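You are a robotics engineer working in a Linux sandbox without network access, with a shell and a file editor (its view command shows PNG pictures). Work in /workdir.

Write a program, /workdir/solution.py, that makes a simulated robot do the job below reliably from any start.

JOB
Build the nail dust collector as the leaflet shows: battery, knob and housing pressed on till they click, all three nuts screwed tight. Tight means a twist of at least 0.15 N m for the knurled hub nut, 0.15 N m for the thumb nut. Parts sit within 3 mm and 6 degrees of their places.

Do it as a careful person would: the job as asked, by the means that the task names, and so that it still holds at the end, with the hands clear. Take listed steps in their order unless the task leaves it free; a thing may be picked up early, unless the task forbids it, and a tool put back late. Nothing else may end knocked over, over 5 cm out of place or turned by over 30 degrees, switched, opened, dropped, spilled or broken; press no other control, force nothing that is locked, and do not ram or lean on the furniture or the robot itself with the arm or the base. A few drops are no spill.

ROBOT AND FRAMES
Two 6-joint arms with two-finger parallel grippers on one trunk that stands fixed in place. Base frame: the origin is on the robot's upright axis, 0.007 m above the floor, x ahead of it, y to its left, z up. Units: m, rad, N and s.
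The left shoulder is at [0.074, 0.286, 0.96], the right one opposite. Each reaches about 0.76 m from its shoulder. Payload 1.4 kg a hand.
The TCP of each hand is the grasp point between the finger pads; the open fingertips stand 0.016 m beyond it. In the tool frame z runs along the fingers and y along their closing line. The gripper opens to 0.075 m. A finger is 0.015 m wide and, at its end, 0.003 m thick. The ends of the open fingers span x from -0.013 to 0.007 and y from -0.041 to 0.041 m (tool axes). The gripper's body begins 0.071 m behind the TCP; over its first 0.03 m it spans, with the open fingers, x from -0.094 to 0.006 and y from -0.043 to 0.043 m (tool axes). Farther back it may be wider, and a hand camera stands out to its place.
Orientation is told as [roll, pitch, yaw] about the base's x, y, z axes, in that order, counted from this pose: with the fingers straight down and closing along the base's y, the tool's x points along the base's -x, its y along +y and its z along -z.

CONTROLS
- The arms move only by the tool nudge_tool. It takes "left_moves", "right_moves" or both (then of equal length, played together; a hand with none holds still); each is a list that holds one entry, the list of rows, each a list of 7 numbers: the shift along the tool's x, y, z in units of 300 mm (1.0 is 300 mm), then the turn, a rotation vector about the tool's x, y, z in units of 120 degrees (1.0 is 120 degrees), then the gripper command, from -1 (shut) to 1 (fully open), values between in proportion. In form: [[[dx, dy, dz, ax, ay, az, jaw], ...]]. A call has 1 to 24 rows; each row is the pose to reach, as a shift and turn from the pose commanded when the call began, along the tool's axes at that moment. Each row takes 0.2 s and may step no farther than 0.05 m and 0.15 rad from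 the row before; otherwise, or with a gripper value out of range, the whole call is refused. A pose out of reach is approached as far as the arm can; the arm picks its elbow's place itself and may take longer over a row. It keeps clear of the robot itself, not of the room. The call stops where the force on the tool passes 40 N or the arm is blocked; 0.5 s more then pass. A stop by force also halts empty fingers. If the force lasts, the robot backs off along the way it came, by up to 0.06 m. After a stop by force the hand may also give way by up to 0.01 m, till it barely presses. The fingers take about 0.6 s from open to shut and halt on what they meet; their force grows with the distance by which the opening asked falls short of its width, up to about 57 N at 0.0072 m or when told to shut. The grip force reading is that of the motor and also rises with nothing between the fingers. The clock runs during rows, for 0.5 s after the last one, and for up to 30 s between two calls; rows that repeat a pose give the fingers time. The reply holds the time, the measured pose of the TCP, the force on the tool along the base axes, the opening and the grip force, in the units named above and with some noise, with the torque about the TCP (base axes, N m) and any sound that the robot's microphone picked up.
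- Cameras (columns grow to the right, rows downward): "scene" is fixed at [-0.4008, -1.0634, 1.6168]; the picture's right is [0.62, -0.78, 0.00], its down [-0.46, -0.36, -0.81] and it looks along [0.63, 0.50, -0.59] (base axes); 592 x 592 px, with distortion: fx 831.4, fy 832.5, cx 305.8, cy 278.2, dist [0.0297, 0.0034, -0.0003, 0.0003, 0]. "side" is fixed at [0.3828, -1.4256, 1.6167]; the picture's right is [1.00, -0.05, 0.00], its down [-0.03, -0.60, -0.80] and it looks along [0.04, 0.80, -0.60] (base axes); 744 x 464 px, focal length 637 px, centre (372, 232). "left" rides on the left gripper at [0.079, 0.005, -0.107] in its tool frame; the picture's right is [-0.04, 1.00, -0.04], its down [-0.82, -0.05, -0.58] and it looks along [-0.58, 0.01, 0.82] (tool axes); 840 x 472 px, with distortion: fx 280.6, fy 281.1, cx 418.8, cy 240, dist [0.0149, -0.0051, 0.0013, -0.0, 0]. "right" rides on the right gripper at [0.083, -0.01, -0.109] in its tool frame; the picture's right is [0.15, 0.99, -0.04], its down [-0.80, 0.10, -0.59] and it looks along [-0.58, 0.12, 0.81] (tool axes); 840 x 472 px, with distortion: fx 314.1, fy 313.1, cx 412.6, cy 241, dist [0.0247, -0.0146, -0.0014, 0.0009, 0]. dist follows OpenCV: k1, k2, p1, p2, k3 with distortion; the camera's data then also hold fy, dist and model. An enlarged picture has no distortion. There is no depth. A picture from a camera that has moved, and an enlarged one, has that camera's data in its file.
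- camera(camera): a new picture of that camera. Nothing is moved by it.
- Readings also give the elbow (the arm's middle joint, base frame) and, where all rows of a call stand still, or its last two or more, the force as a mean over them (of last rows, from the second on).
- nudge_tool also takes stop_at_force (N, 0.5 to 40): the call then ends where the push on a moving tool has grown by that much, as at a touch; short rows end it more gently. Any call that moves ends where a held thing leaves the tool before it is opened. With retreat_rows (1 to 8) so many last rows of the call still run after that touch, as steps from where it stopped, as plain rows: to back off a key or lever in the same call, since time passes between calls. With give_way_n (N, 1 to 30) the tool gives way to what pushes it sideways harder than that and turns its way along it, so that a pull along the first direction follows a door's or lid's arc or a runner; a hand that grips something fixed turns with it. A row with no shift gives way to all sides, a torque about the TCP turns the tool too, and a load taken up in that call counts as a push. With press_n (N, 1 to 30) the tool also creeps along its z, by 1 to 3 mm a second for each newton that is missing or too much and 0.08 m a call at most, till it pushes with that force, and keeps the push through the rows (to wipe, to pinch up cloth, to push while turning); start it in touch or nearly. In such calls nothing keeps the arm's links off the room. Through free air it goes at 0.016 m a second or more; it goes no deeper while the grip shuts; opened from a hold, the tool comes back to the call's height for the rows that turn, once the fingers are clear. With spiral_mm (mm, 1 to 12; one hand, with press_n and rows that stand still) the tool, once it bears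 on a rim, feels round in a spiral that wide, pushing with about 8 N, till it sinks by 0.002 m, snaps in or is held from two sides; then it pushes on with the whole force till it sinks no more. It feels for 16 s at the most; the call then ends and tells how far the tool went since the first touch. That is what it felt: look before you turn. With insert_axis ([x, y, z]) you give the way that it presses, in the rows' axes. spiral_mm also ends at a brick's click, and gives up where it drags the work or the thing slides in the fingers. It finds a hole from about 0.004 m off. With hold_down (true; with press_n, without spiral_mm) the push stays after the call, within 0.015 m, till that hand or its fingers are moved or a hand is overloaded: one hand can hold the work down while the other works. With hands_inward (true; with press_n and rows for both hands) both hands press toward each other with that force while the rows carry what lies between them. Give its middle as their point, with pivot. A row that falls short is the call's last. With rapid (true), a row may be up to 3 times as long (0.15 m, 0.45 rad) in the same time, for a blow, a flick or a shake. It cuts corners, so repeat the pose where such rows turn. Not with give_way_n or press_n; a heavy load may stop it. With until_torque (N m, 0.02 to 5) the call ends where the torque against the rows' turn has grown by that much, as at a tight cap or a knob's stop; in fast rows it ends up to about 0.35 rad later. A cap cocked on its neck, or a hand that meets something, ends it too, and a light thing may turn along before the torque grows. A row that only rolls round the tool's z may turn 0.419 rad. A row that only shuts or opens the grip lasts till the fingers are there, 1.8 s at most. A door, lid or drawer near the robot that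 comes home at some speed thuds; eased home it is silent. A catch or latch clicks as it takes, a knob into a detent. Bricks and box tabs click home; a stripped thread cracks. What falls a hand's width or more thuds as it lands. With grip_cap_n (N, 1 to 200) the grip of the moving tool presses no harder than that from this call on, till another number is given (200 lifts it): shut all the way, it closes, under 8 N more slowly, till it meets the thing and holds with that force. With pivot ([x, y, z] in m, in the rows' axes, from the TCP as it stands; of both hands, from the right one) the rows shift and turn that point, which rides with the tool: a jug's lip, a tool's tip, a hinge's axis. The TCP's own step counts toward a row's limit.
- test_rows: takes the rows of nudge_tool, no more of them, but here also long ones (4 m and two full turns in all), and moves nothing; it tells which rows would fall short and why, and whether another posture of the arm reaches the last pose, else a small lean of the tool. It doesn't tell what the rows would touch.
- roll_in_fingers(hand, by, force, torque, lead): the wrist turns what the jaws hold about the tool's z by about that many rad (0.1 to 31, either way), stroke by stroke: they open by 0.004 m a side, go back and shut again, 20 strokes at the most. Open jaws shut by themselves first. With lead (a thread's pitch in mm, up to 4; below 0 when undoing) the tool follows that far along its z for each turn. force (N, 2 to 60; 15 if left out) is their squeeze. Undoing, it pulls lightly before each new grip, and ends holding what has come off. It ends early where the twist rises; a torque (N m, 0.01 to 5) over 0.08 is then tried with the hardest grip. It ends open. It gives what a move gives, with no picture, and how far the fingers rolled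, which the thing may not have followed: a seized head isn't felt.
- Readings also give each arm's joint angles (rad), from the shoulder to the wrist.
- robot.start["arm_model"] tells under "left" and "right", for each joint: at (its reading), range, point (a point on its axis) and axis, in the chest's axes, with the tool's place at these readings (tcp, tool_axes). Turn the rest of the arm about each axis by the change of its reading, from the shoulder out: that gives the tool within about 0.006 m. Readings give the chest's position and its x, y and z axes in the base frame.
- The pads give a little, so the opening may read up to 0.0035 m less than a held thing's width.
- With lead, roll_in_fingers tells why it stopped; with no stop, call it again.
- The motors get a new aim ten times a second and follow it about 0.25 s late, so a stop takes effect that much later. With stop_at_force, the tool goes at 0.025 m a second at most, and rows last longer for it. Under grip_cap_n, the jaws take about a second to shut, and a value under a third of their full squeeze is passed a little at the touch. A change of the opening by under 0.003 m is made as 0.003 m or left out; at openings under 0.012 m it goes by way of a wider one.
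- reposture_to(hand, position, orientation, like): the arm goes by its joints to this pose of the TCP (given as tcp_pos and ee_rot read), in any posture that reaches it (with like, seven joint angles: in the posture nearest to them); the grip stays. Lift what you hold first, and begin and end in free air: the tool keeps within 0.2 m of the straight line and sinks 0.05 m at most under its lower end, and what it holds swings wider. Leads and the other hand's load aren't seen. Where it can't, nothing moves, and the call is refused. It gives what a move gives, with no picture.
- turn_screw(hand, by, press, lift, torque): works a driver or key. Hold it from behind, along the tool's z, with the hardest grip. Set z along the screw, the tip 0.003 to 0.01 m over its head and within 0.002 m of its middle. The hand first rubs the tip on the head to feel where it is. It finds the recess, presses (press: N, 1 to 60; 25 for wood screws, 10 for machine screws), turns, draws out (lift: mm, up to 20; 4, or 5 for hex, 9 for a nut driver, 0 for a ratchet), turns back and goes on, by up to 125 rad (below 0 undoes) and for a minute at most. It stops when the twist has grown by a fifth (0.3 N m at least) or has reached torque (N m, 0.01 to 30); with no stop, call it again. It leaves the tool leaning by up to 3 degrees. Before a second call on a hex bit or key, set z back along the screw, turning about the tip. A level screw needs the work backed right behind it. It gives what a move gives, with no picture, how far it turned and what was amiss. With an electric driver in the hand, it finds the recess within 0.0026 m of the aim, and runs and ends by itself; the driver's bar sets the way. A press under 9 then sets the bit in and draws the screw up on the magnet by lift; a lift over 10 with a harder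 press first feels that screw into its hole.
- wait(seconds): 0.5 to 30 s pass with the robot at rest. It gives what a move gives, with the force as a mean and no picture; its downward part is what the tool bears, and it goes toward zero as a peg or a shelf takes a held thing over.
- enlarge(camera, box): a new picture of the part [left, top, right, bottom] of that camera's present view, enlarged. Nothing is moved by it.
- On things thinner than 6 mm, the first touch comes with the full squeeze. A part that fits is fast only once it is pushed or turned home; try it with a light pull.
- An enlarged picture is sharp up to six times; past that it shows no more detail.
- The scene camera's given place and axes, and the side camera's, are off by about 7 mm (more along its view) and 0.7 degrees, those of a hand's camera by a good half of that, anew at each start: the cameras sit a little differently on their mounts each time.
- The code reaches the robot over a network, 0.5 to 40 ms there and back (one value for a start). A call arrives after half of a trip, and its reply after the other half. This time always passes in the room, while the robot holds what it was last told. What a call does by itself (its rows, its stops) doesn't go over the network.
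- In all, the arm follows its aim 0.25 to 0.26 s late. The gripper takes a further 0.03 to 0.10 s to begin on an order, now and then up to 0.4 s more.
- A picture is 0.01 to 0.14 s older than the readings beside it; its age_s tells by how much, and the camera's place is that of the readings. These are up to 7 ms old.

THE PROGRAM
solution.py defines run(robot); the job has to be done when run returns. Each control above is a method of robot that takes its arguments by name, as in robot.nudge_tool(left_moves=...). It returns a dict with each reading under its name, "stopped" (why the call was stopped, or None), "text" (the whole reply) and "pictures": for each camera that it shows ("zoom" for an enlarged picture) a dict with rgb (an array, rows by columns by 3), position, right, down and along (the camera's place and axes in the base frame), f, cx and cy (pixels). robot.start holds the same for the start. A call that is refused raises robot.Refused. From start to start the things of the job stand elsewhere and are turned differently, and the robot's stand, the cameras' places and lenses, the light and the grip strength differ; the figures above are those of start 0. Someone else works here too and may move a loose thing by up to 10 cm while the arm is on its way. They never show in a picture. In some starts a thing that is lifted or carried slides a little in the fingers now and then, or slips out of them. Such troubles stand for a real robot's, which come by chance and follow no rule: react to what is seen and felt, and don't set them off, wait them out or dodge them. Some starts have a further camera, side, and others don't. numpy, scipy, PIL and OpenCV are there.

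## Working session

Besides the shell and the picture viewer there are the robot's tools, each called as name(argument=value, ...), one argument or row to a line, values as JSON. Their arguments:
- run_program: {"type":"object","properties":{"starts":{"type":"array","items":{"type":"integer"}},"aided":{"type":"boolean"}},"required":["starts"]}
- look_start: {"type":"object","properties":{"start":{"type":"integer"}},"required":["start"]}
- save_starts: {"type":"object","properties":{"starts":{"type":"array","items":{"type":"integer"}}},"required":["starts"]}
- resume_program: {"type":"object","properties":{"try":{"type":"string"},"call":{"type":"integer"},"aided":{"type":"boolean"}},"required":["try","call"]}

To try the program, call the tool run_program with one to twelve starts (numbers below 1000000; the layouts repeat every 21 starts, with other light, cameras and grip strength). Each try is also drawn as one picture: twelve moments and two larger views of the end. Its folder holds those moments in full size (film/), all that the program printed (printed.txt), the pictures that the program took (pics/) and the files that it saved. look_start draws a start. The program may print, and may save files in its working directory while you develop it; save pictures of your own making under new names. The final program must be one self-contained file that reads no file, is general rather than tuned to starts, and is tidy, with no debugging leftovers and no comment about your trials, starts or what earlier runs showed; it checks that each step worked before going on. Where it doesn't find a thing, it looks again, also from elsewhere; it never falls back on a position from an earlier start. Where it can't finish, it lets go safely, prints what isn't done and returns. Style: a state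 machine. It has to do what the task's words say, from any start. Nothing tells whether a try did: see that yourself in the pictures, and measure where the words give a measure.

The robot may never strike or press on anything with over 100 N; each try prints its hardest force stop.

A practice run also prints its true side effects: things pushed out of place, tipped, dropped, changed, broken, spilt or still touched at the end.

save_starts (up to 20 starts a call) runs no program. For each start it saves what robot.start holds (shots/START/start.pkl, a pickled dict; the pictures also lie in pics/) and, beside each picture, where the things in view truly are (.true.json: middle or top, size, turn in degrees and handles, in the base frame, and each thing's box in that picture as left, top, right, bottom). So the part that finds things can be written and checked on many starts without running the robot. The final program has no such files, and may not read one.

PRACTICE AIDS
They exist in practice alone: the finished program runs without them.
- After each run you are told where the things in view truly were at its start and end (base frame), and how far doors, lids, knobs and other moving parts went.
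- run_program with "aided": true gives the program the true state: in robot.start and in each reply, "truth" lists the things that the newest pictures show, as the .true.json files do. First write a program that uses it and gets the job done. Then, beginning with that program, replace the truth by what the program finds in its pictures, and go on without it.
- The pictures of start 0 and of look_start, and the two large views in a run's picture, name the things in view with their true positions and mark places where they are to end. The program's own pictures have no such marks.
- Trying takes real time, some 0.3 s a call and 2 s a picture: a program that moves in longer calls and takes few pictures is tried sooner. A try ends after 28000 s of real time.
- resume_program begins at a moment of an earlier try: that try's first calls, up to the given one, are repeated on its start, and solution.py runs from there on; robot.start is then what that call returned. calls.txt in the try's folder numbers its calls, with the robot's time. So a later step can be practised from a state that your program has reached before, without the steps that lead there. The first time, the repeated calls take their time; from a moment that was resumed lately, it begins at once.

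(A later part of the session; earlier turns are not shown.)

```bash
cd /workdir && wc -l src/*.py exp/*.py tools/*.py && cat src/00_geometry.py src/10_arm.py src/20_shape.py src/22_hand.py
```

```text
   119 src/00_geometry.py
    45 src/10_arm.py
   153 src/20_shape.py
    26 src/22_hand.py
   117 src/25_parts.py
   223 src/30_vision.py
   102 src/40_belief.py
   116 src/45_motion.py
   129 src/50_kit.py
   124 src/55_world.py
   159 src/57_scout.py
   107 src/60_plan.py
    38 exp/dev.py
    38 exp/e1.py
    40 exp/e2.py
    93 exp/p1.py
   190 exp/p2.py
   187 exp/p3.py
    32 exp/s1.py
    24 exp/seed.py
    25 exp/simple.py
   110 tools/devmodels.py
     4 tools/ed.py
    36 tools/emu.py
  1420 tools/lib.py
    14 tools/mont.py
    27 tools/rlog.py
    49 tools/shapefit.py
    25 tools/show.py
    18 tools/sscan.py
     7 tools/truth.py
    37 tools/tscan.py
  3834 total
"""Builds the nail dust collector with two soft arms and their hand cameras."""
import functools
import itertools
import math

import cv2
import numpy as np
from scipy import ndimage, optimize

MM = 1e-3
DEG = math.pi / 180
UP = np.array([0.0, 0.0, 1.0])


# ---------------------------------------------------------------- geometry

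def rot_x(a):
    c, s = math.cos(a), math.sin(a)
    return np.array([[1, 0, 0], [0, c, -s], [0, s, c]])


def rot_y(a):
    c, s = math.cos(a), math.sin(a)
    return np.array([[c, 0, s], [0, 1, 0], [-s, 0, c]])


def rot_z(a):
    c, s = math.cos(a), math.sin(a)
    return np.array([[c, -s, 0], [s, c, 0], [0, 0, 1]])


def rot_exp(w):
    return cv2.Rodrigues(np.array(w, float))[0]


def rot_log(R):
    w = 0.5 * np.array([R[2, 1] - R[1, 2], R[0, 2] - R[2, 0], R[1, 0] - R[0, 1]])
    s, c = math.sqrt(w @ w), (R[0, 0] + R[1, 1] + R[2, 2] - 1) / 2
    if s < 1e-4:
        return w if c > 0 else cv2.Rodrigues(np.array(R, float))[0].ravel()
    return w * (math.atan2(s, c) / s)


def pose(p=(0, 0, 0), R=None):
    T = np.eye(4)
    T[:3, 3] = p
    if R is not None:
        T[:3, :3] = R
    return T


def inv(T):
    return pose(-T[:3, :3].T @ T[:3, 3], T[:3, :3].T)


def apply(T, points):
    return np.asarray(points, float) @ T[:3, :3].T + T[:3, 3]


def shifted(T, d):
    return pose(T[:3, 3] + d, T[:3, :3])


def raised(T, dz):
    return shifted(T, UP * dz)


def nudged(T, d):
    """T shifted by d[:3] and turned about its own origin by d[3:], both in the outer frame's axes."""
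    R = rot_exp(d[3:6]) @ T[:3, :3]
    return pose(T[:3, 3] + d[:3], 1.5 * R - 0.5 * R @ R.T @ R)


def gap(A, B):
    """The d for which nudged(B, d) is A."""
    return np.concatenate([A[:3, 3] - B[:3, 3], rot_log(A[:3, :3] @ B[:3, :3].T)])


def norm(v):
    return math.sqrt(np.dot(v, v))


def unit(v):
    v = np.asarray(v, float)
    return v / np.maximum(np.linalg.norm(v, axis=-1, keepdims=True), 1e-12)


def wrap(a, period=2 * math.pi):
    return (a + period / 2) % period - period / 2


def heading(v):
    return math.atan2(v[1], v[0])


def lean(T):
    return math.acos(min(1.0, max(-1.0, T[2, 2])))


def hand_axes(yaw, tilt=0.0, roll=0.0):
    """Tool axes: fingers down, then tilted ahead (away from the camera's side) and turned about the vertical."""
    return rot_z(yaw) @ rot_y(math.pi - tilt) @ rot_z(roll)



def twice(R):
    return np.kron(np.eye(2), R)


def lever(r):
    """Carries a nudge over to a point at r from its origin."""
    L = np.eye(6)
    L[:3, 3:] = np.cross(r, np.eye(3))
    return L


def spread(shift, turn):
    """Six standard deviations, from one or three in mm and one or three in degrees."""
    return np.concatenate([np.ones(3) * shift * MM, np.ones(3) * turn * DEG])

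# ---------------------------------------------------------------- arm kinematics

SHOULDER_OUT, UPPER_ARM, FOREARM, ELBOW_CRANK, WRIST_LINK = 0.02, 0.264, 0.25224, 0.24017, 0.074
WRIST_TO_TCP = np.array([0.044, 0.0, 0.1663])
JOINT_LOW = np.array([-2.58, -1.53, 0.40, -1.53, -1.53, -2.05])
JOINT_HIGH = np.array([2.58, 2.05, 3.05, 1.53, 1.53, 2.05])


def forward(base, q):
    """Tool pose, and a point and the axis of every joint."""
    R1 = rot_z(q[0])
    R2 = R1 @ rot_y(q[1])
    R3 = R1 @ rot_y(q[1] + q[2] - ELBOW_CRANK)
    R4 = R1 @ rot_y(q[1] + q[2] + q[3])
    R6 = R4 @ rot_x(q[4]) @ rot_z(q[5])
    p2 = base + R1[:, 0] * SHOULDER_OUT
    p3 = p2 + R2[:, 2] * UPPER_ARM
    p4 = p3 + R3[:, 2] * FOREARM
    p5 = p4 + R4[:, 2] * WRIST_LINK
    axes = np.array([UP, R1[:, 1], R1[:, 1], R1[:, 1], R4[:, 0], R6[:, 2]])
    return pose(p5 + R6 @ WRIST_TO_TCP, R6), np.array([base, p2, p3, p4, p5, p5]), axes


def inverse(base, T, margin=0.0):
    """Joint angles for a tool pose, or None where it is out of reach. Without a margin no limit is heeded."""
    w = T[:3, 3] - T[:3, :3] @ WRIST_TO_TCP - base
    q1 = heading(w)
    M = rot_z(-q1) @ T[:3, :3]
    pitch = math.atan2(M[0, 2], M[2, 2]) % (2 * math.pi)
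    r = math.hypot(w[0], w[1]) - SHOULDER_OUT - WRIST_LINK * math.sin(pitch)
    z = w[2] - WRIST_LINK * math.cos(pitch)
    c = (r * r + z * z - UPPER_ARM ** 2 - FOREARM ** 2) / (2 * UPPER_ARM * FOREARM)
    if abs(c) > 1 and margin is not None:
        return None
    bend = math.acos(min(1.0, max(-1.0, c)))
    q2 = math.atan2(r, z) - math.atan2(FOREARM * math.sin(bend), UPPER_ARM + FOREARM * c)
    q3 = bend + ELBOW_CRANK
    q = np.array([q1, q2, q3, pitch - q2 - q3, -math.asin(min(1.0, max(-1.0, M[1, 2]))), math.atan2(M[1, 0], M[1, 1])])
    return q if margin is None or leeway(q) > margin else None


def leeway(q):
    return np.minimum(q - JOINT_LOW, JOINT_HIGH - q).min()


# ---------------------------------------------------------------- shapes made of convex solids

BLACK, SLATE, GREY, WHITE, STEEL, BLUE, PINK, GREEN, BRASS, PAPER, HOLE, CREASE = range(12)


class Shape:
    """Convex solids with sample points on their edges. It is described in mm and kept in m."""

    def __init__(self, spacing, creases=True):
        self.spacing, self.creases = spacing, creases
        self.solids, self.samples = [], []

    def _edge(self, a, b, n1, n2, radius, material, side=0, owner=None):
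        count = max(1, int(norm(b - a) / self.spacing + 0.37))
        owner = len(self.solids) if owner is None else owner
        for t in (np.arange(count) + 0.5) / count:
            self.samples.append([*(a + (b - a) * t), *unit(b - a), *n1, *n2, radius, side, material, owner])

    @staticmethod
    def _faces(low, high):
        """Outward normals of the sides, the bottom and the top between two rings, and a point of each."""
        sides = np.cross(np.roll(low + high, -1, 0) - low - high, np.roll(high - low, -1, 0) + high - low)
        normals = unit(np.vstack([sides] + [np.cross(r[1] - r[0], r[2] - r[1]) for r in (low, high)]))
        points = np.vstack([(np.roll(low + high, -1, 0) + low + high) / 4, low.mean(0), high.mean(0)])
        normals *= np.sign(np.sum(normals * (points - (low + high).mean(0) / 2), 1))[:, None]
        return normals, points

    def _solid(self, low, high, material, grow=0.0):
        normals, points = self._faces(low, high)
        corners = np.vstack([low, high])
        corners = corners + grow * np.sign(corners - corners.mean(0))
        self.solids.append((normals, np.sum(normals * points, 1) + grow, material, corners))

    def prism(self, low, high, material, radius=0.0, edges="xyz"):
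        """Edges: x and y name alternate edges of both rings, t those of the top ring, z those between the rings."""
        low, high = np.array(low, float), np.array(high, float)
        n, _ = self._faces(low, high)
        count = len(low)
        for i in range(count):
            j = (i + 1) % count
            if "xy"[i % 2] in edges:
                self._edge(low[i], low[j], n[i], n[-2], radius, material)
            if "xy"[i % 2] in edges or "t" in edges:
                self._edge(high[i], high[j], n[i], n[-1], radius, material)
            if "z" in edges:
                self._edge(low[j], high[j], n[i], n[j], radius, material)
        self._solid(low, high, material, radius)

    def box(self, x, y, z, material, radius=0.0, edges="xyz", place=np.eye(4)):
        (x0, x1), (y0, y1), (z0, z1) = [(min(s) + radius, max(s) - radius) for s in (x, y, z)]
        rings = [apply(place, [(x0, y0, h), (x1, y0, h), (x1, y1, h), (x0, y1, h)]) for h in (z0, z1)]
        self.prism(*rings, material, radius, edges)

    def _rim(self, centre, radius, flat, outward, material, bevel=0.0, owner=None):
        count = max(12, int(2 * math.pi * radius / self.spacing + 0.37))
        for a in np.arange(count) * 2 * math.pi / count:
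            R = rot_z(a)
            p = np.array(centre, float) + R[:, 0] * (radius - bevel) - UP * flat * bevel
            self._edge(p - R[:, 1] * 0.01, p + R[:, 1] * 0.01, UP * flat, R @ outward, bevel, material, owner=owner)

    def cylinder(self, x, y, z, radius, material, top_radius=None, edges="btz", bevel=0.0):
        """Edges: b names the bottom rim, t the top rim, z the sides."""
        top_radius = top_radius or radius
        outward = unit([z[1] - z[0], 0, radius - top_radius])
        if "b" in edges:
            self._rim((x, y, z[0]), radius, -1, outward, material, bevel)
        if "t" in edges:
            self._rim((x, y, z[1]), top_radius, 1, outward, material, bevel)
        if "z" in edges:
            for side in (-1, 1):
                self._edge(np.array([x, y, z[0] + bevel]), np.array([x, y, z[1] - bevel]), UP, UP, radius, material, side)
        ring = np.array([rot_z(a)[:, 0] for a in np.arange(14) * math.pi / 7])
        self._solid(ring * radius + (x, y, z[0]), ring * top_radius + (x, y, z[1]), material)

    def pin(self, x, y, z):
        self.cylinder(x, y, (z[0], z[1] - 2), 3, STEEL, edges="z")
        self.cylinder(x, y, (z[1] - 2, z[1]), 3, STEEL, 1.7, edges="t")

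    def hole(self, x, y, z, radius, facing=1, material=HOLE):
        self._rim((x, y, z), radius, facing, np.array([1.0, 0, 0]), material, owner=-1)

    def patch(self, x, y, z, material, place=np.eye(4)):
        """A rectangle drawn on a face that looks along z."""
        ring = apply(place, [(x[0], y[0], z), (x[1], y[0], z), (x[1], y[1], z), (x[0], y[1], z)])
        for a, b in zip(ring, np.roll(ring, -1, 0)):
            self._edge(a, b, place[:3, 2], unit((a + b) / 2 - ring.mean(0)), 0.0, material, owner=-1)

    def done(self):
        s = np.array(self.samples).reshape(-1, 16)
        s = s[np.random.default_rng(0).permutation(len(s))]
        self.anchor, self.tangent, self.n1, self.n2 = s[:, 0:3] * MM, s[:, 3:6], s[:, 6:9], s[:, 9:12]
        self.radius, self.side = s[:, 12] * MM, s[:, 13]
        self.material, self.owner = s[:, 14].astype(int), s[:, 15].astype(int)
        self.normals = np.vstack([solid[0] for solid in self.solids])
        self.offsets = np.concatenate([solid[1] for solid in self.solids]) * MM
        self.first = np.cumsum([0] + [len(solid[1]) for solid in self.solids[:-1]])
        self.materials = np.array([solid[2] for solid in self.solids])
        self.corners = np.vstack([solid[3] for solid in self.solids]) * MM
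        self.low, self.high = self.corners.min(0), self.corners.max(0)
        self.middle = (self.low + self.high) / 2
        self.extent = np.linalg.norm(self.corners - self.middle, axis=1).max()
        self.probes = np.vstack([self.corners, self.anchor[:150]])
        return self

    def hits(self, eye, points):
        """For each solid and ray from the eye, where the ray enters: 1 is at its point, inf is a miss."""
        along = (self.normals @ (points - eye).T).astype(np.float32)
        along[np.abs(along) < 1e-9] = 1e-9
        t = (self.offsets - self.normals @ eye).astype(np.float32)[:, None] / along
        inward, outward = np.where(along < 0, t, -np.inf), np.where(along > 0, t, np.inf)
        spans = list(zip(self.first, [*self.first[1:], None]))
        enter = np.array([inward[a:b].max(0) for a, b in spans])
        leave = np.array([outward[a:b].min(0) for a, b in spans])
        return np.where((enter < leave) & (enter > 0), enter, np.inf)

    def distance(self, points):
        """How far at least the points are from the shape; below zero inside it."""
        beyond = points @ self.normals.T - self.offsets
        return np.maximum.reduceat(beyond, self.first, axis=1).min(1)

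    def outline(self, eye):
        """Edge points as seen from the eye: places, directions across the edge, materials, and which are in view."""
        ray = eye - self.anchor
        across = np.cross(self.tangent, ray)
        clear = np.linalg.norm(across, axis=1)
        across, ray = unit(across), unit(ray)
        f1, f2 = np.sum(self.n1 * ray, 1), np.sum(self.n2 * ray, 1)
        drawn, smooth = self.owner < 0, self.side != 0
        outward = np.where(drawn[:, None], self.n2, self.n1 + self.n2)
        across *= np.where(smooth, self.side, np.sign(np.sum(across * outward, 1) + 1e-9))[:, None]
        crease = ~drawn & ~smooth & (f1 > 0.15) & (f2 > 0.15) & (self.radius < 1.1 * MM)
        shown = np.where(drawn, f1 > 0.2, np.where(smooth, clear > 2.5 * self.radius, (f1 * f2 < 0) | crease))
        grazing = np.minimum(self.radius / np.maximum(clear, 1e-9), 0.9)[:, None]
        toward = unit(ray - self.tangent * np.sum(ray * self.tangent, 1)[:, None])
        points = self.anchor + self.radius[:, None] * np.where(
            crease[:, None], unit(outward), across * np.sqrt(1 - grazing ** 2) + toward * grazing)
        return points, across, np.where(crease, CREASE, self.material), shown



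def separation(a, b, limit):
    """About how far apart two bodies (shape, scale, pose) are, up to the limit."""
    for (shape, scale, T), (other, other_scale, other_T) in ((a, b), (b, a)):
        relative = inv(T) @ other_T
        if norm(apply(relative, other.middle * other_scale) - shape.middle * scale) > (
                shape.extent * scale + other.extent * other_scale + limit):
            break
        points = apply(relative, other.probes * other_scale) / scale
        points = points[np.all((points > shape.low - abs(limit)) & (points < shape.high + abs(limit)), 1)]
        if len(points):
            limit = min(limit, shape.distance(points).min() * scale)
    return limit


# ---------------------------------------------------------------- the hand, in mm in the tool frame

# Sections of a finger: z, front x, back x, and its inner and outer face counted from the opening.
FINGER = [(16.2, 6.3, -2.6, 0.6, 1.9), (14.7, 7.0, -5.5, 0.0, 2.8), (-10.5, 6.5, -27.7, 0.6, 7.6),
          (-16.5, 6.9, -33.0, 1.1, 9.5), (-47.2, 6.9, -66.0, 3.5, 22.4), (-53.6, 8.3, -87.7, 2.7, 23.7)]
PINCH = np.array([0.0, 0.0, 10 * MM])
FULL_OPENING = 0.075


@functools.lru_cache(maxsize=None)
def hand_shape(opening, body=True, fine=False):
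    s = Shape(1.0, creases=False)
    for k in (-1, 1):
        rings = [[(x, k * (opening / 2 + y), z) for x, y in ((f, i), (f, o), (b, i + 0.6 * (o - i)), (b, i))]
                 for z, f, b, i, o in FINGER]
        for j, (low, high) in enumerate(zip(rings[1:], rings)):
            s.spacing = (1.2 if j else 0.25) if fine else 30
            s.prism(low, high, BLACK, edges="z" if j else "zt")
    if body:
        s.box((-94, 8), (-62, 62), (-101, -60), BLACK)
        s.box((-78, -10), (-34, 34), (-200, -101), BLACK)
        s.box((-10, 80), (-8, 8), (-125, -100), BLACK, edges="x")
        s.box((-16, 16), (-20, 20), (-16, 16), BLACK, place=pose((81, 0, -108), rot_y(-35 * DEG)))
    return s.done()
```

```bash
cd /workdir && cat src/25_parts.py src/30_vision.py
```

```text
# ---------------------------------------------------------------- the kit, in mm at its nominal size

FAN_X, POST, PLATE_TOP, POD_TOP, BAY_FLOOR, STUD_Y = -28, 40, 12, 32, 18, 71
BAY, KNOB_SHAFT = (68, 26), (68, -36)


def span(half, middle=0.0):
    return middle - half, middle + half


def quarter_turns(x=0.0, first=0.0):
    return [pose((x, 0, 0), rot_z(first + k * math.pi / 2)) for k in range(4)]


def chassis_shape():
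    s = Shape(2.5)
    s.box(span(100), span(70), (0, PLATE_TOP), SLATE, 3.5)
    s.box((41, 95), span(59), (PLATE_TOP - 0.5, POD_TOP), GREY, 0.4, edges="y")
    s.box((46, 90), span(64), (PLATE_TOP - 0.5, POD_TOP), GREY, 0.4, edges="x")
    for x, y in itertools.product((46, 90), span(59)):
        s.cylinder(x, y, (PLATE_TOP, POD_TOP), 5, GREY, edges="z")
    s.patch(span(17.3, BAY[0]), span(23.3, BAY[1]), POD_TOP, HOLE)
    s.pin(*KNOB_SHAFT, (POD_TOP, 44))
    for place in quarter_turns(FAN_X):
        s.pin(*apply(place, (POST, POST, 0))[:2], (PLATE_TOP, 34))
        s.box(span(1.4, 55.8), span(20), (10, 20), WHITE, 1.3, place=place)
    return s.done()


def housing_shape():
    s = Shape(3)
    for k, place in enumerate(quarter_turns()):
        s.box((58, 62), span(62), (0, 72), GREY, 0.5, "yz" if k % 2 else "y", place)
        s.box((54, 58), span(40), (59, 62), GREY, 0.0, "", place)
        for i in range(-4, 5):
            s.patch((-29, -7), span(2.45, 11 * i), 62, BLACK, place @ pose(R=rot_y(math.pi / 2)))
    for k in (-1, 1):
        s.box(span(12), (k * 61, k * 80), (62, 72), GREY, 1.0)
        s.pin(0, k * STUD_Y, (72, 90))
    return s.done()


def filter_shape():
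    s = Shape(2.5)
    for place in quarter_turns():
        s.box((53.3, 57.3), span(57.3), (0, 10), BLACK, 0.6, "y", place)
    s.box(span(53.3), span(53.3), (0, 8), WHITE, edges="")
    for k in (-1, 1):
        s.box(span(1.4, k * 35), span(16), (0, 26), BLACK, 0.6)
    return s.done()


def grille_shape():
    s = Shape(2.5)
    for k in (-1, 1):
        s.box(span(62), (k * 56, k * 62), (0, 4), PINK, 0.6, "x")
        s.box((k * 53.2, k * 62), span(57), (0, 4), PINK, 0.6, "y")
        s.box(span(12), (k * 59, k * 80), (0, 4), PINK, 1.2)
        s.hole(0, k * STUD_Y, 4, 3.6)
    for i in range(-3, 4):
        s.box(span(3, 14 * i), span(57), (0, 4), PINK, 0.6, "y")
    s.box(span(6), span(30), (4, 18), PINK, 3)
    return s.done()


def motor_shape():
    s = Shape(1.5)
    for place in quarter_turns(first=math.pi / 4):
        x, y, _ = apply(place, (POST * math.sqrt(2), 0, 0))
        s.box((16, 50.5), span(5), (0, 4), BLACK, 0.6, "x", place)
        s.cylinder(x, y, (0, 4), 8, BLACK, bevel=0.5)
        s.hole(x, y, 4, 3.6, material=CREASE)
    s.cylinder(0, 0, (0, 18), 17, STEEL, edges="tz", bevel=0.6)
    s.pin(0, 0, (18, 47))
    return s.done()


def impeller_shape():
    s = Shape(1.5)
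    s.cylinder(0, 0, (0, 18), 16, GREEN, bevel=0.5)
    s.hole(0, 0, 18, 3.35)
    s.hole(0, 0, 0, 3.35, -1)
    for k in range(6):
        s.box((14, 46.8), span(9.8), (0.3, 1), GREEN, 0.3, place=pose((0, 0, 5.5), rot_z(k * math.pi / 3) @ rot_x(24 * DEG)))
    return s.done()


def battery_shape():
    s = Shape(1.5)
    s.box(span(17), span(23), (0, 30), BLACK, 0.5)
    s.box(span(17), span(23), (29, 44), GREEN, 3.5)
    return s.done()


def knob_shape():
    s = Shape(0.7)
    s.cylinder(0, 0, (0, 14), 11, PINK, edges="bz", bevel=1.0)
    s.cylinder(0, 0, (13, 14), 11, PINK, edges="t")
    s.cylinder(0, 0, (14, 16), 11, PINK, 9, edges="t")
    s.hole(0, 0, 0, 3.35, -1)
    return s.done()


def ring_shape(radius, height, material):
    s = Shape(0.6)
    s.cylinder(0, 0, (0, height), radius, material, bevel=0.5)
    s.hole(0, 0, height, 3.35)
    s.hole(0, 0, 0, 3.35, -1)
    return s.done()



def leaflet_shape():
    s = Shape(6, creases=False)
    s.box(span(210), (0, 297), (-2, 0), PAPER, place=pose((0, -70, 2), rot_x(62 * DEG)))
    return s.done()

# ---------------------------------------------------------------- pictures and edge fitting

def ramp(x, low, high):
    return np.clip((x - low) / (high - low), 0, 1)


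def likeness(rgb, material):
    """How well colours suit a material (0 to 1), and a value that falls where the material ends."""
    r, g, b = np.moveaxis(np.log(rgb + 12), -1, 0)
    light = (r + g + b) / 3
    tint = np.maximum(np.abs(r - g), np.abs(b - g) * 0.8)
    if material == BLUE:
        value = b - (r + g) / 2
        return ramp(value, 0.3, 0.55) * ramp(b - g, 0.15, 0.3), value
    if material == PINK:
        return ramp(r - g, 0.1, 0.22) * ramp(b - g + 0.25 * (r - g), -0.05, 0.05), r - g + 0.5 * (b - g)
    if material == GREEN:
        return ramp(g - r, 0.14, 0.3) * ramp(g - b, -0.14, -0.03), g - r + 0.3 * (g - b)
    if material == BRASS:
        return ramp(r - b, 0.3, 0.6), r - b
    if material == BLACK:
        return ramp(-light, -4.75, -4.25) * ramp(-tint, -0.4, -0.25), -light
    if material == SLATE:
        return ramp(-tint, -0.35, -0.2) * ramp(b - r, -0.35, -0.15), b - r - light
    if material == GREY:
        return ramp(-tint, -0.3, -0.17) * ramp(light, 3.9, 4.4) * ramp(b - r, -0.35, -0.2), None
    if material == WHITE:
        return ramp(-tint, -0.3, -0.17) * ramp(light, 4.0, 4.6), light
    if material == PAPER:
        return ramp(-tint, -0.22, -0.12) * ramp(light, 4.5, 4.9), None
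    return np.ones_like(light), (-light if material == HOLE else None)


def contrast(inside, outside):
    step = inside - outside
    grey = step.mean(-1, keepdims=True)
    return np.sqrt(grey[..., 0] ** 2 + np.sum((step - grey) ** 2, -1))


def edge_response(inside, outside, material, step):
    """How much two colours look like the inside and the outside of an edge of that material (0 to 1)."""
    strength = (step / (3.0 + 0.02 * (inside + outside).mean(-1))) ** 2
    suits, value = likeness(inside, material)
    response = strength / (strength + 2) * (0.25 + 0.75 * suits)
    if value is not None:
        response *= 0.15 + 0.85 * ramp(value - likeness(outside, material)[1], -0.02, 0.04)
    return response


class View:
    """An undistorted picture."""

    def __init__(self, picture):
        self.rgb = picture["rgb"].astype(np.float32)
        self.f = picture["f"]
        self.centre = np.array([picture["cx"], picture["cy"]]) - 0.5
        self.size = np.array(self.rgb.shape[1::-1])
        self.blurred = {}

    def project(self, points):
        return points[..., :2] / np.maximum(points[..., 2:], 1e-3) * self.f + self.centre

    def ray(self, uv):
        return np.append((np.asarray(uv) - self.centre) / self.f, 1.0)

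    def contains(self, uv, border=3):
        return np.all((uv > border) & (uv < self.size - 1 - border), -1)

    def colours(self, uv, blur):
        blur = round(blur, 1)
        if blur not in self.blurred:
            self.blurred[blur] = cv2.GaussianBlur(self.rgb, (0, 0), blur)
        return cv2.remap(self.blurred[blur], uv.astype(np.float32), None, cv2.INTER_LINEAR,
                         borderMode=cv2.BORDER_REPLICATE)


class Outline:
    """The edge points of a shape that a view shows. T and the others' poses are in the camera's frame."""

    def __init__(self, view, shape, scale, T, others=(), most=400, clip=True):
        eye = inv(T)[:3, 3] / scale
        points, across, material, shown = shape.outline(eye)
        self.share = 1 / max(shown.sum(), 1)
        seen = apply(T, points * scale)
        shown &= seen[:, 2] > 0.03
        if clip:
            shown &= view.contains(view.project(seen))
        index = np.flatnonzero(shown)[:3 * most]
        self.share *= shown.sum() / max(len(index), 1)
        points, across, material = points[index], across[index], material[index]
        reach = np.linalg.norm(points - eye, axis=1)
        hidden, behind = np.zeros(len(index), bool), None
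        for side in (-0.3 * MM, 0.5 * MM):
            probe = points + across * side
            hits, materials = [shape.hits(eye, probe)], [shape.materials]
            solid = np.flatnonzero(shape.owner[index] >= 0)
            hits[0][shape.owner[index][solid], solid] = np.inf
            probe = apply(T, probe * scale)
            for other, other_scale, other_T in others:
                middle = apply(other_T, other.middle * other_scale)
                if len(index) and np.linalg.norm(np.cross(unit(probe), middle), axis=1).min() < other.extent * other_scale:
                    back = inv(other_T)
                    hits.append(other.hits(back[:3, 3] / other_scale, apply(back, probe) / other_scale))
                    materials.append(other.materials)
            hits = np.vstack(hits)
            nearest = (hits.min(0) - 1) * reach
            hidden |= nearest < np.where(shape.owner[index] < 0, -3 * MM, -1.2 * MM)
            behind = np.where(np.isfinite(nearest), np.concatenate(materials)[hits.argmin(0)], -1)
        material = np.where(behind == material, CREASE, material)
        self.share *= np.sum(~hidden)
        keep = np.flatnonzero(~hidden & (shape.creases | (material != CREASE)))[:most]
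        self.index, self.points, self.material = index[keep], points[keep] * scale, material[keep]
        self.weight = np.where(self.material == CREASE, 0.4, np.where(self.material == STEEL, 0.6, 1.0))
        self.uv = view.project(apply(T, self.points))
        along = view.project(apply(T, self.points + shape.tangent[self.index] * 1e-4)) - self.uv
        out = view.project(apply(T, self.points + across[keep] * 1e-4)) - self.uv
        normal = unit(along[:, ::-1] * (1, -1))
        self.normal = normal * np.sign(np.sum(normal * out, 1) + 1e-12)[:, None]


def edge_candidates(view, outline, step, count, depth):
    """Along each point's normal, the four best edges: their distances in pixels and their responses."""
    n = outline.normal
    uv = outline.uv[:, None] + n[:, None] * (np.arange(-count - depth, count + depth + 1) * step)[None, :, None]
    sideways = (n[:, ::-1] * (1, -1))[:, None] * step * 1.7
    colours = sum(view.colours(uv + sideways * k, 0.8 * step) for k in (-1, 0, 1)) / 3
    slope = contrast(colours[:, :-2], colours[:, 2:])[:, depth - 2:depth + 2 * count + 1]
    before, here, after = slope[:, :-2], slope[:, 1:-1], slope[:, 2:]
    response = np.zeros_like(here)
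    for material in np.unique(outline.material):
        rows = outline.material == material
        response[rows] = edge_response(colours[rows, :-2 * depth], colours[rows, 2 * depth:], material, 1.5 * here[rows])
    response *= (here >= before) & (here > after)
    place = np.arange(-count, count + 1) + np.clip((after - before) / (4 * here - 2 * (before + after) + 1e-6), -1, 1)
    best = np.argsort(-response, 1)[:, :4]
    return np.take_along_axis(place, best, 1) * step, np.take_along_axis(response, best, 1)


def edge_jacobian(view, outline, T):
    """How the points move along their normals as T is nudged."""
    arm = outline.points @ T[:3, :3].T
    p = arm + T[:3, 3]
    n = outline.normal
    g = np.column_stack([n, -np.sum(n * p[:, :2], 1) / p[:, 2]]) * (view.f / p[:, 2:])
    return np.hstack([g, np.cross(arm, g)]), np.sum((view.project(p) - outline.uv) * n, 1)


class Fit:
    """A shape's pose in the camera's frame, drawn to the picture's edges from a start within reach pixels."""

    def __init__(self, view, shape, scale, start, expected, covariance, others=(), reach=12.0):
        self.T, self.score, self.share, self.count = start, 0.0, 0.0, 0
        firmness = np.linalg.inv(covariance)
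        reaches = [reach / 2.5 ** k for k in range(4) if reach / 2.5 ** k > 5.5] + [5.0, 4.0]
        for reach in reaches:
            outline = Outline(view, shape, scale, self.T, others, 500 if reach < 4.5 else 250)
            if len(outline.uv) < 20:
                return
            step = max(1.0, round(reach / 10))
            depth = min(4, max(2, round(1.2 * MM * view.f / norm(self.T[:3, 3]) / step)))
            places, responses = edge_candidates(view, outline, step, int(reach / step) + 1, depth)
            for sigma in np.geomspace(reach / 2.5, reach / 5, 5):
                J, moved = edge_jacobian(view, outline, self.T)
                misses = places - moved[:, None]
                odds = responses ** 2 * np.exp(-0.5 * (misses / sigma) ** 2)
                total = odds.sum(1)
                miss = np.sum(odds * misses, 1) / (total + 1e-9)
                weight = outline.weight * total / (total + 0.1) / sigma ** 2 * min(1.0, 80 / len(miss))
                self.information, pull = J.T @ (J * weight[:, None]), J.T @ (weight * miss)
                change = np.linalg.solve(self.information + firmness, pull + firmness @ gap(expected, self.T))
                self.T, self.pull = nudged(self.T, change), pull - self.information @ change
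        slack = max(1.2, 0.25 * MM * view.f / norm(self.T[:3, 3]))
        self.matched = np.max(responses * np.exp(-0.5 * (misses / slack) ** 2), 1)
        self.score = float(np.average(self.matched, weights=outline.weight))
        self.outline, self.share, self.count = outline, outline.share, len(miss)


def search(view, shape, scale, poses, radius, others=(), best=3, cells=70):
    """Slides the outline of each pose over the picture by up to radius (m). Gives the best (score, pose, reach)."""
    outlines = [(T, Outline(view, shape, scale, T, others, 110, clip=False)) for T in poses]
    outlines = [(T, o) for T, o in outlines if len(o.uv) > 15]
    if not outlines:
        return []
    middle = apply(poses[0], shape.middle * scale)
    per_metre = view.f / max(middle[2], 0.05)
    step = max(1.0, min(2 * shape.extent / 24, max(2 * shape.extent / cells, 0.8 * MM)) * per_metre)
    span = int(radius * per_metre / step) + 1
    every = np.vstack([o.uv for _, o in outlines]).clip(-0.5 * view.size, 1.5 * view.size)
    origin = every.min(0) - (span + 1) * step
    width, height = ((every.max(0) - origin) / step).astype(int) + span + 3
    grid = origin + np.stack(np.meshgrid(np.arange(width), np.arange(height)), -1) * step
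    inside = view.contains(grid, 0)
    maps = {}

    def response_map(material, direction):
        if (material, direction) not in maps:
            n = rot_z(direction * math.pi / 8)[:2, 0] * step
            a, b, c, d = (view.colours(grid + k, 0.6 * step) for k in (-1.2 * n, 1.2 * n, n[::-1] * (1, -1), n[::-1] * (-1, 1)))
            across, along = contrast(a, b), contrast(c, d)
            response = edge_response(a, b, material, across) * across ** 2 / (across ** 2 + 5 * along ** 2 + 20)
            maps[material, direction] = np.where(inside, response, np.float32(0.2))
        return maps[material, direction]

    found = []
    for T, outline in outlines:
        cell = np.rint((outline.uv.clip(-0.5 * view.size, 1.5 * view.size) - origin) / step).astype(int) - span
        directions = np.rint(np.arctan2(outline.normal[:, 1], outline.normal[:, 0]) * 8 / math.pi).astype(int) % 16
        total = np.zeros((2 * span + 1, 2 * span + 1), np.float32)
        for (u, v), direction, material, weight in zip(cell.tolist(), directions.tolist(), outline.material.tolist(),
                                                       (outline.weight / outline.weight.sum()).tolist()):
            total += weight * response_map(material, direction)[v:v + 2 * span + 1, u:u + 2 * span + 1]
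        peaks = np.argwhere(total == cv2.dilate(total, np.ones((5, 5), np.uint8)))
        centre = apply(T, shape.middle * scale)
        for v, u in peaks[np.argsort(-total[peaks[:, 0], peaks[:, 1]])[:best]]:
            to = view.ray(view.project(centre) + (np.array([u, v]) - span) * step) * centre[2]
            found.append((float(total[v, u]), shifted(T, to - centre), 3.0 * step + 3))
    distinct = []
    for item in sorted(found, key=lambda item: -item[0]):
        gaps = (gap(item[1], other[1]) for other in distinct)
        if len(distinct) < best and all(norm(d[:3]) * per_metre > 3 * step or norm(d[3:]) > 15 * DEG for d in gaps):
            distinct.append(item)
    return distinct
```

```bash
cd /workdir && cat src/40_belief.py src/45_motion.py
```

```text
# ---------------------------------------------------------------- what is believed about all poses

class Belief:
    """One error-state Kalman filter for the arms' faults, the cameras' mounts, the kit's size and all poses."""
    SIZE = 200

    def __init__(self):
        self.P = np.zeros((self.SIZE, self.SIZE))
        self.members, self.used, self.scale = [], 0, 1.0
        self.states = self.enlist(self, [0.05])

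    def enlist(self, member, sigmas):
        states = self.used + np.arange(len(sigmas))
        self.P[states, states] = np.square(sigmas)
        self.members.append(member)
        self.used += len(sigmas)
        return states

    def correct(self, change):
        self.scale *= math.exp(change[0])

    def update(self, H, information, residual, pull=0.0):
        """residual() is what was measured less what is believed."""
        PH = self.P @ H.T
        gain = PH @ np.linalg.inv(np.eye(len(H)) + information @ H @ PH)
        done = np.zeros(self.SIZE)
        for _ in range(2):
            change = gain @ (information @ (residual() + H @ done) + pull) - done
            done += change
            for member in self.members:
                member.correct(change[member.states])
        self.P -= gain @ information @ PH.T
        self.P = (self.P + self.P.T) / 2


class Posed:
    """Something with a pose T, and a jacobian that tells how the filter's state nudges it."""
    scaled = False

    def seen_from(self, other):
        return inv(other.T) @ self.T

    def jacobian_from(self, other):
        T = other.T
        return twice(T[:3, :3].T) @ (self.jacobian() - lever(self.T[:3, 3] - T[:3, 3]) @ other.jacobian())


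class Frame(Posed):
    """An uncertain pose that rides on a parent, or stands in the base frame."""

    def __init__(self, belief, parent, local, sigmas):
        self.belief, self.parent, self.local = belief, parent, local
        self.states = belief.enlist(self, sigmas)

    @property
    def T(self):
        return self.parent.T @ self.local if self.parent else self.local

    def correct(self, change):
        self.local = nudged(self.local, change)

    def jacobian(self):
        J, R = np.zeros((6, Belief.SIZE)), np.eye(3)
        if self.parent:
            R = self.parent.T[:3, :3]
            J = lever(R @ self.local[:3, 3]) @ self.parent.jacobian()
        J[:, self.states] = twice(R)
        return J

    def attach(self, parent):
        H, P = self.jacobian_from(parent), self.belief.P
        self.local, self.parent = self.seen_from(parent), parent
        P[self.states] = H @ P
        P[:, self.states] = P @ H.T

    def loosen(self, sigmas, about=None):
        """It may have moved by so much, along its parent's axes and about a point in its parent's frame."""
        L = np.eye(6) if about is None else lever(self.local[:3, 3] - about)
        self.belief.P[np.ix_(self.states, self.states)] += L @ np.diag(sigmas ** 2) @ L.T

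    def put(self, parent, T, sigmas):
        self.parent, self.local = parent, inv(parent.T) @ T
        self.belief.P[self.states] = self.belief.P[:, self.states] = 0.0
        self.loosen(sigmas)

    def pin(self, local, sigmas):
        """Takes it as measured that the frame has this pose on its parent."""
        self.belief.update(self.jacobian_from(self.parent), np.diag(sigmas ** -2.0), lambda: gap(local, self.local))


def camera_pose(picture):
    U, _, V = np.linalg.svd(np.array([picture["right"], picture["down"], picture["along"]]).T)
    return pose(picture["position"], U @ V)


class Camera(Frame):
    def __init__(self, belief, name, picture, arm=None):
        self.name, self.whole = name, View(picture)
        self.given = inv(arm.reading) @ camera_pose(picture) if arm else camera_pose(picture)
        super().__init__(belief, arm, self.given, spread(5, 0.4) if arm else spread(9, 0.7))


# ---------------------------------------------------------------- moving an arm

class Setback(Exception):
    """A step did not go as planned."""


class Arm(Posed):
    """An arm's readings and commands. T is where its tool is believed to be in truth."""
    OFFSET = np.array([20, 20, 20, 25, 25, 50]) * 1e-3
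    SLACK = np.array([2.5, 1.2, 1.5, 4, 4, 6]) * 1e-3
    SAG = np.array([3, 4, 12]) * 1e-3
    SLACK_TRAVEL = np.array([0.01, 0.1, 0.1, 0.05, 0.02, 0.02])

    def __init__(self, robot, belief, side):
        self.robot, self.belief, self.side = robot, belief, side
        self.sign = 1 if side == "right" else -1
        chest, model = np.array(robot.start["chest position"]), robot.start["arm_model"][side]
        self.base = chest + (0.06, -0.3 * self.sign, 0.0)
        self.faults = np.zeros(15)
        self.states = belief.enlist(self, np.concatenate([self.OFFSET, self.SLACK, self.SAG]))
        self.q, self.opening, self.load = None, FULL_OPENING, None
        self.read(robot.start)
        U, _, V = np.linalg.svd(np.array(model["tool_axes"]).T)
        self.note(pose(chest + model["tcp"], U @ V))
        self.aim = self.reading
        self.camera = Camera(belief, side, robot.start["pictures"][side], self)

    def read(self, reply):
        roll, pitch, yaw = reply[self.side + "_ee_rot"]
        self.note(pose(reply[self.side + "_tcp_pos"], rot_z(yaw) @ rot_y(pitch) @ rot_x(roll) @ rot_y(math.pi)))
        self.width = reply[self.side + "_gripper_width"]
        self.force = np.array(reply[self.side + "_contact_force"])

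    def note(self, reading):
        """Takes a new reading of the tool's pose. What was known of the joints' slack fades as they move."""
        q = inverse(self.base, reading, None)
        if self.q is not None:
            moved = np.abs(q - self.q)
            kept = np.exp(-(moved + 0.1 * moved.max()) / self.SLACK_TRAVEL)
            slack, P = self.states[6:12], self.belief.P
            self.faults[6:12] *= kept
            P[slack] *= kept[:, None]
            P[:, slack] *= kept
            P[slack, slack] += (1 - kept ** 2) * self.SLACK ** 2
        self.reading, self.q = reading, q
        self.effect = self.fault_effect(q)
        self.correct(0.0)

    def fault_effect(self, q):
        """How offsets, slack and sag under the arm's own weight add to the joint angles."""
        _, points, axes = forward(self.base, q)
        middles = [(points[1] + points[2]) / 2, (points[2] + points[3]) / 2, points[4] + 0.04 * axes[5]]
        weights = [-14.4 * UP, -9.6 * UP, -14.4 * UP]
        effect = np.hstack([np.eye(6), np.eye(6), np.zeros((6, 3))])
        for i in range(3):
            effect[i + 1, 12 + i] = np.cross(middles[i:] - points[i + 1], weights[i:]).sum(0) @ axes[1]
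        return effect

    def correct(self, change):
        self.faults += change
        self.true_q = self.q + self.effect @ self.faults
        self.T = forward(self.base, self.true_q)[0]

    def jacobian(self):
        T, points, axes = forward(self.base, self.true_q)
        J = np.zeros((6, Belief.SIZE))
        J[:, self.states] = np.vstack([np.cross(axes, T[:3, 3] - points).T, axes.T]) @ self.effect
        return J

    def play(self, aims, opening=None, **options):
        """Commands these poses one after the other. Gives the last reply."""
        self.opening = self.opening if opening is None else min(opening, FULL_OPENING)
        for first in range(0, len(aims), 16):
            steps = [inv(self.aim) @ aim for aim in aims[first:first + 16]]
            rows = [[*(S[:3, 3] / 0.3), *(rot_log(S[:3, :3]) / (120 * DEG)), 2 * self.opening / FULL_OPENING - 1]
                    for S in steps]
            try:
                reply = self.robot.nudge_tool(**{self.side + "_moves": [np.array(rows).tolist()]}, **options)
            except self.robot.Refused as refusal:
                raise Setback(f"a move was refused: {refusal}") from None
            self.read(reply)
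            self.aim = self.reading if reply["stopped"] else aims[first + len(steps) - 1]
            if reply["stopped"]:
                break
        return reply

    def follow(self, postures, opening=None):
        """Goes through true joint angles."""
        aims = [forward(self.base, q - self.fault_effect(q) @ self.faults)[0] for q in postures]
        if self.play(dense([self.aim] + aims), opening)["stopped"]:
            raise Setback(f"the {self.side} arm was stopped on its way")

    def step(self, d, pace=0.03, opening=None, **options):
        """Nudges the commanded pose along a straight line, by pace (m) a row."""
        return self.play(dense([self.aim, nudged(self.aim, d)], pace), opening, **options)

    def rise(self, dz, pace=0.03, **options):
        return self.step(np.array([0, 0, dz, 0, 0, 0]), pace, **options)

    def go(self, T, pace=0.03, **options):
        return self.step(gap(T, self.T), pace, **options)

    def jaws(self, opening, **options):
        return self.play([self.aim], opening, **options)


def dense(poses, pace=0.045):
    """The poses after the first, with as many between them as the rows' limits need."""
    rows = []
    for A, B in zip(poses, poses[1:]):
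        d = gap(B, A)
        count = int(max(norm(d[:3]) / pace, norm(d[3:]) / 0.145)) + 1
        rows += [nudged(A, d * (k + 1) / count) for k in range(count)]
    return rows
```

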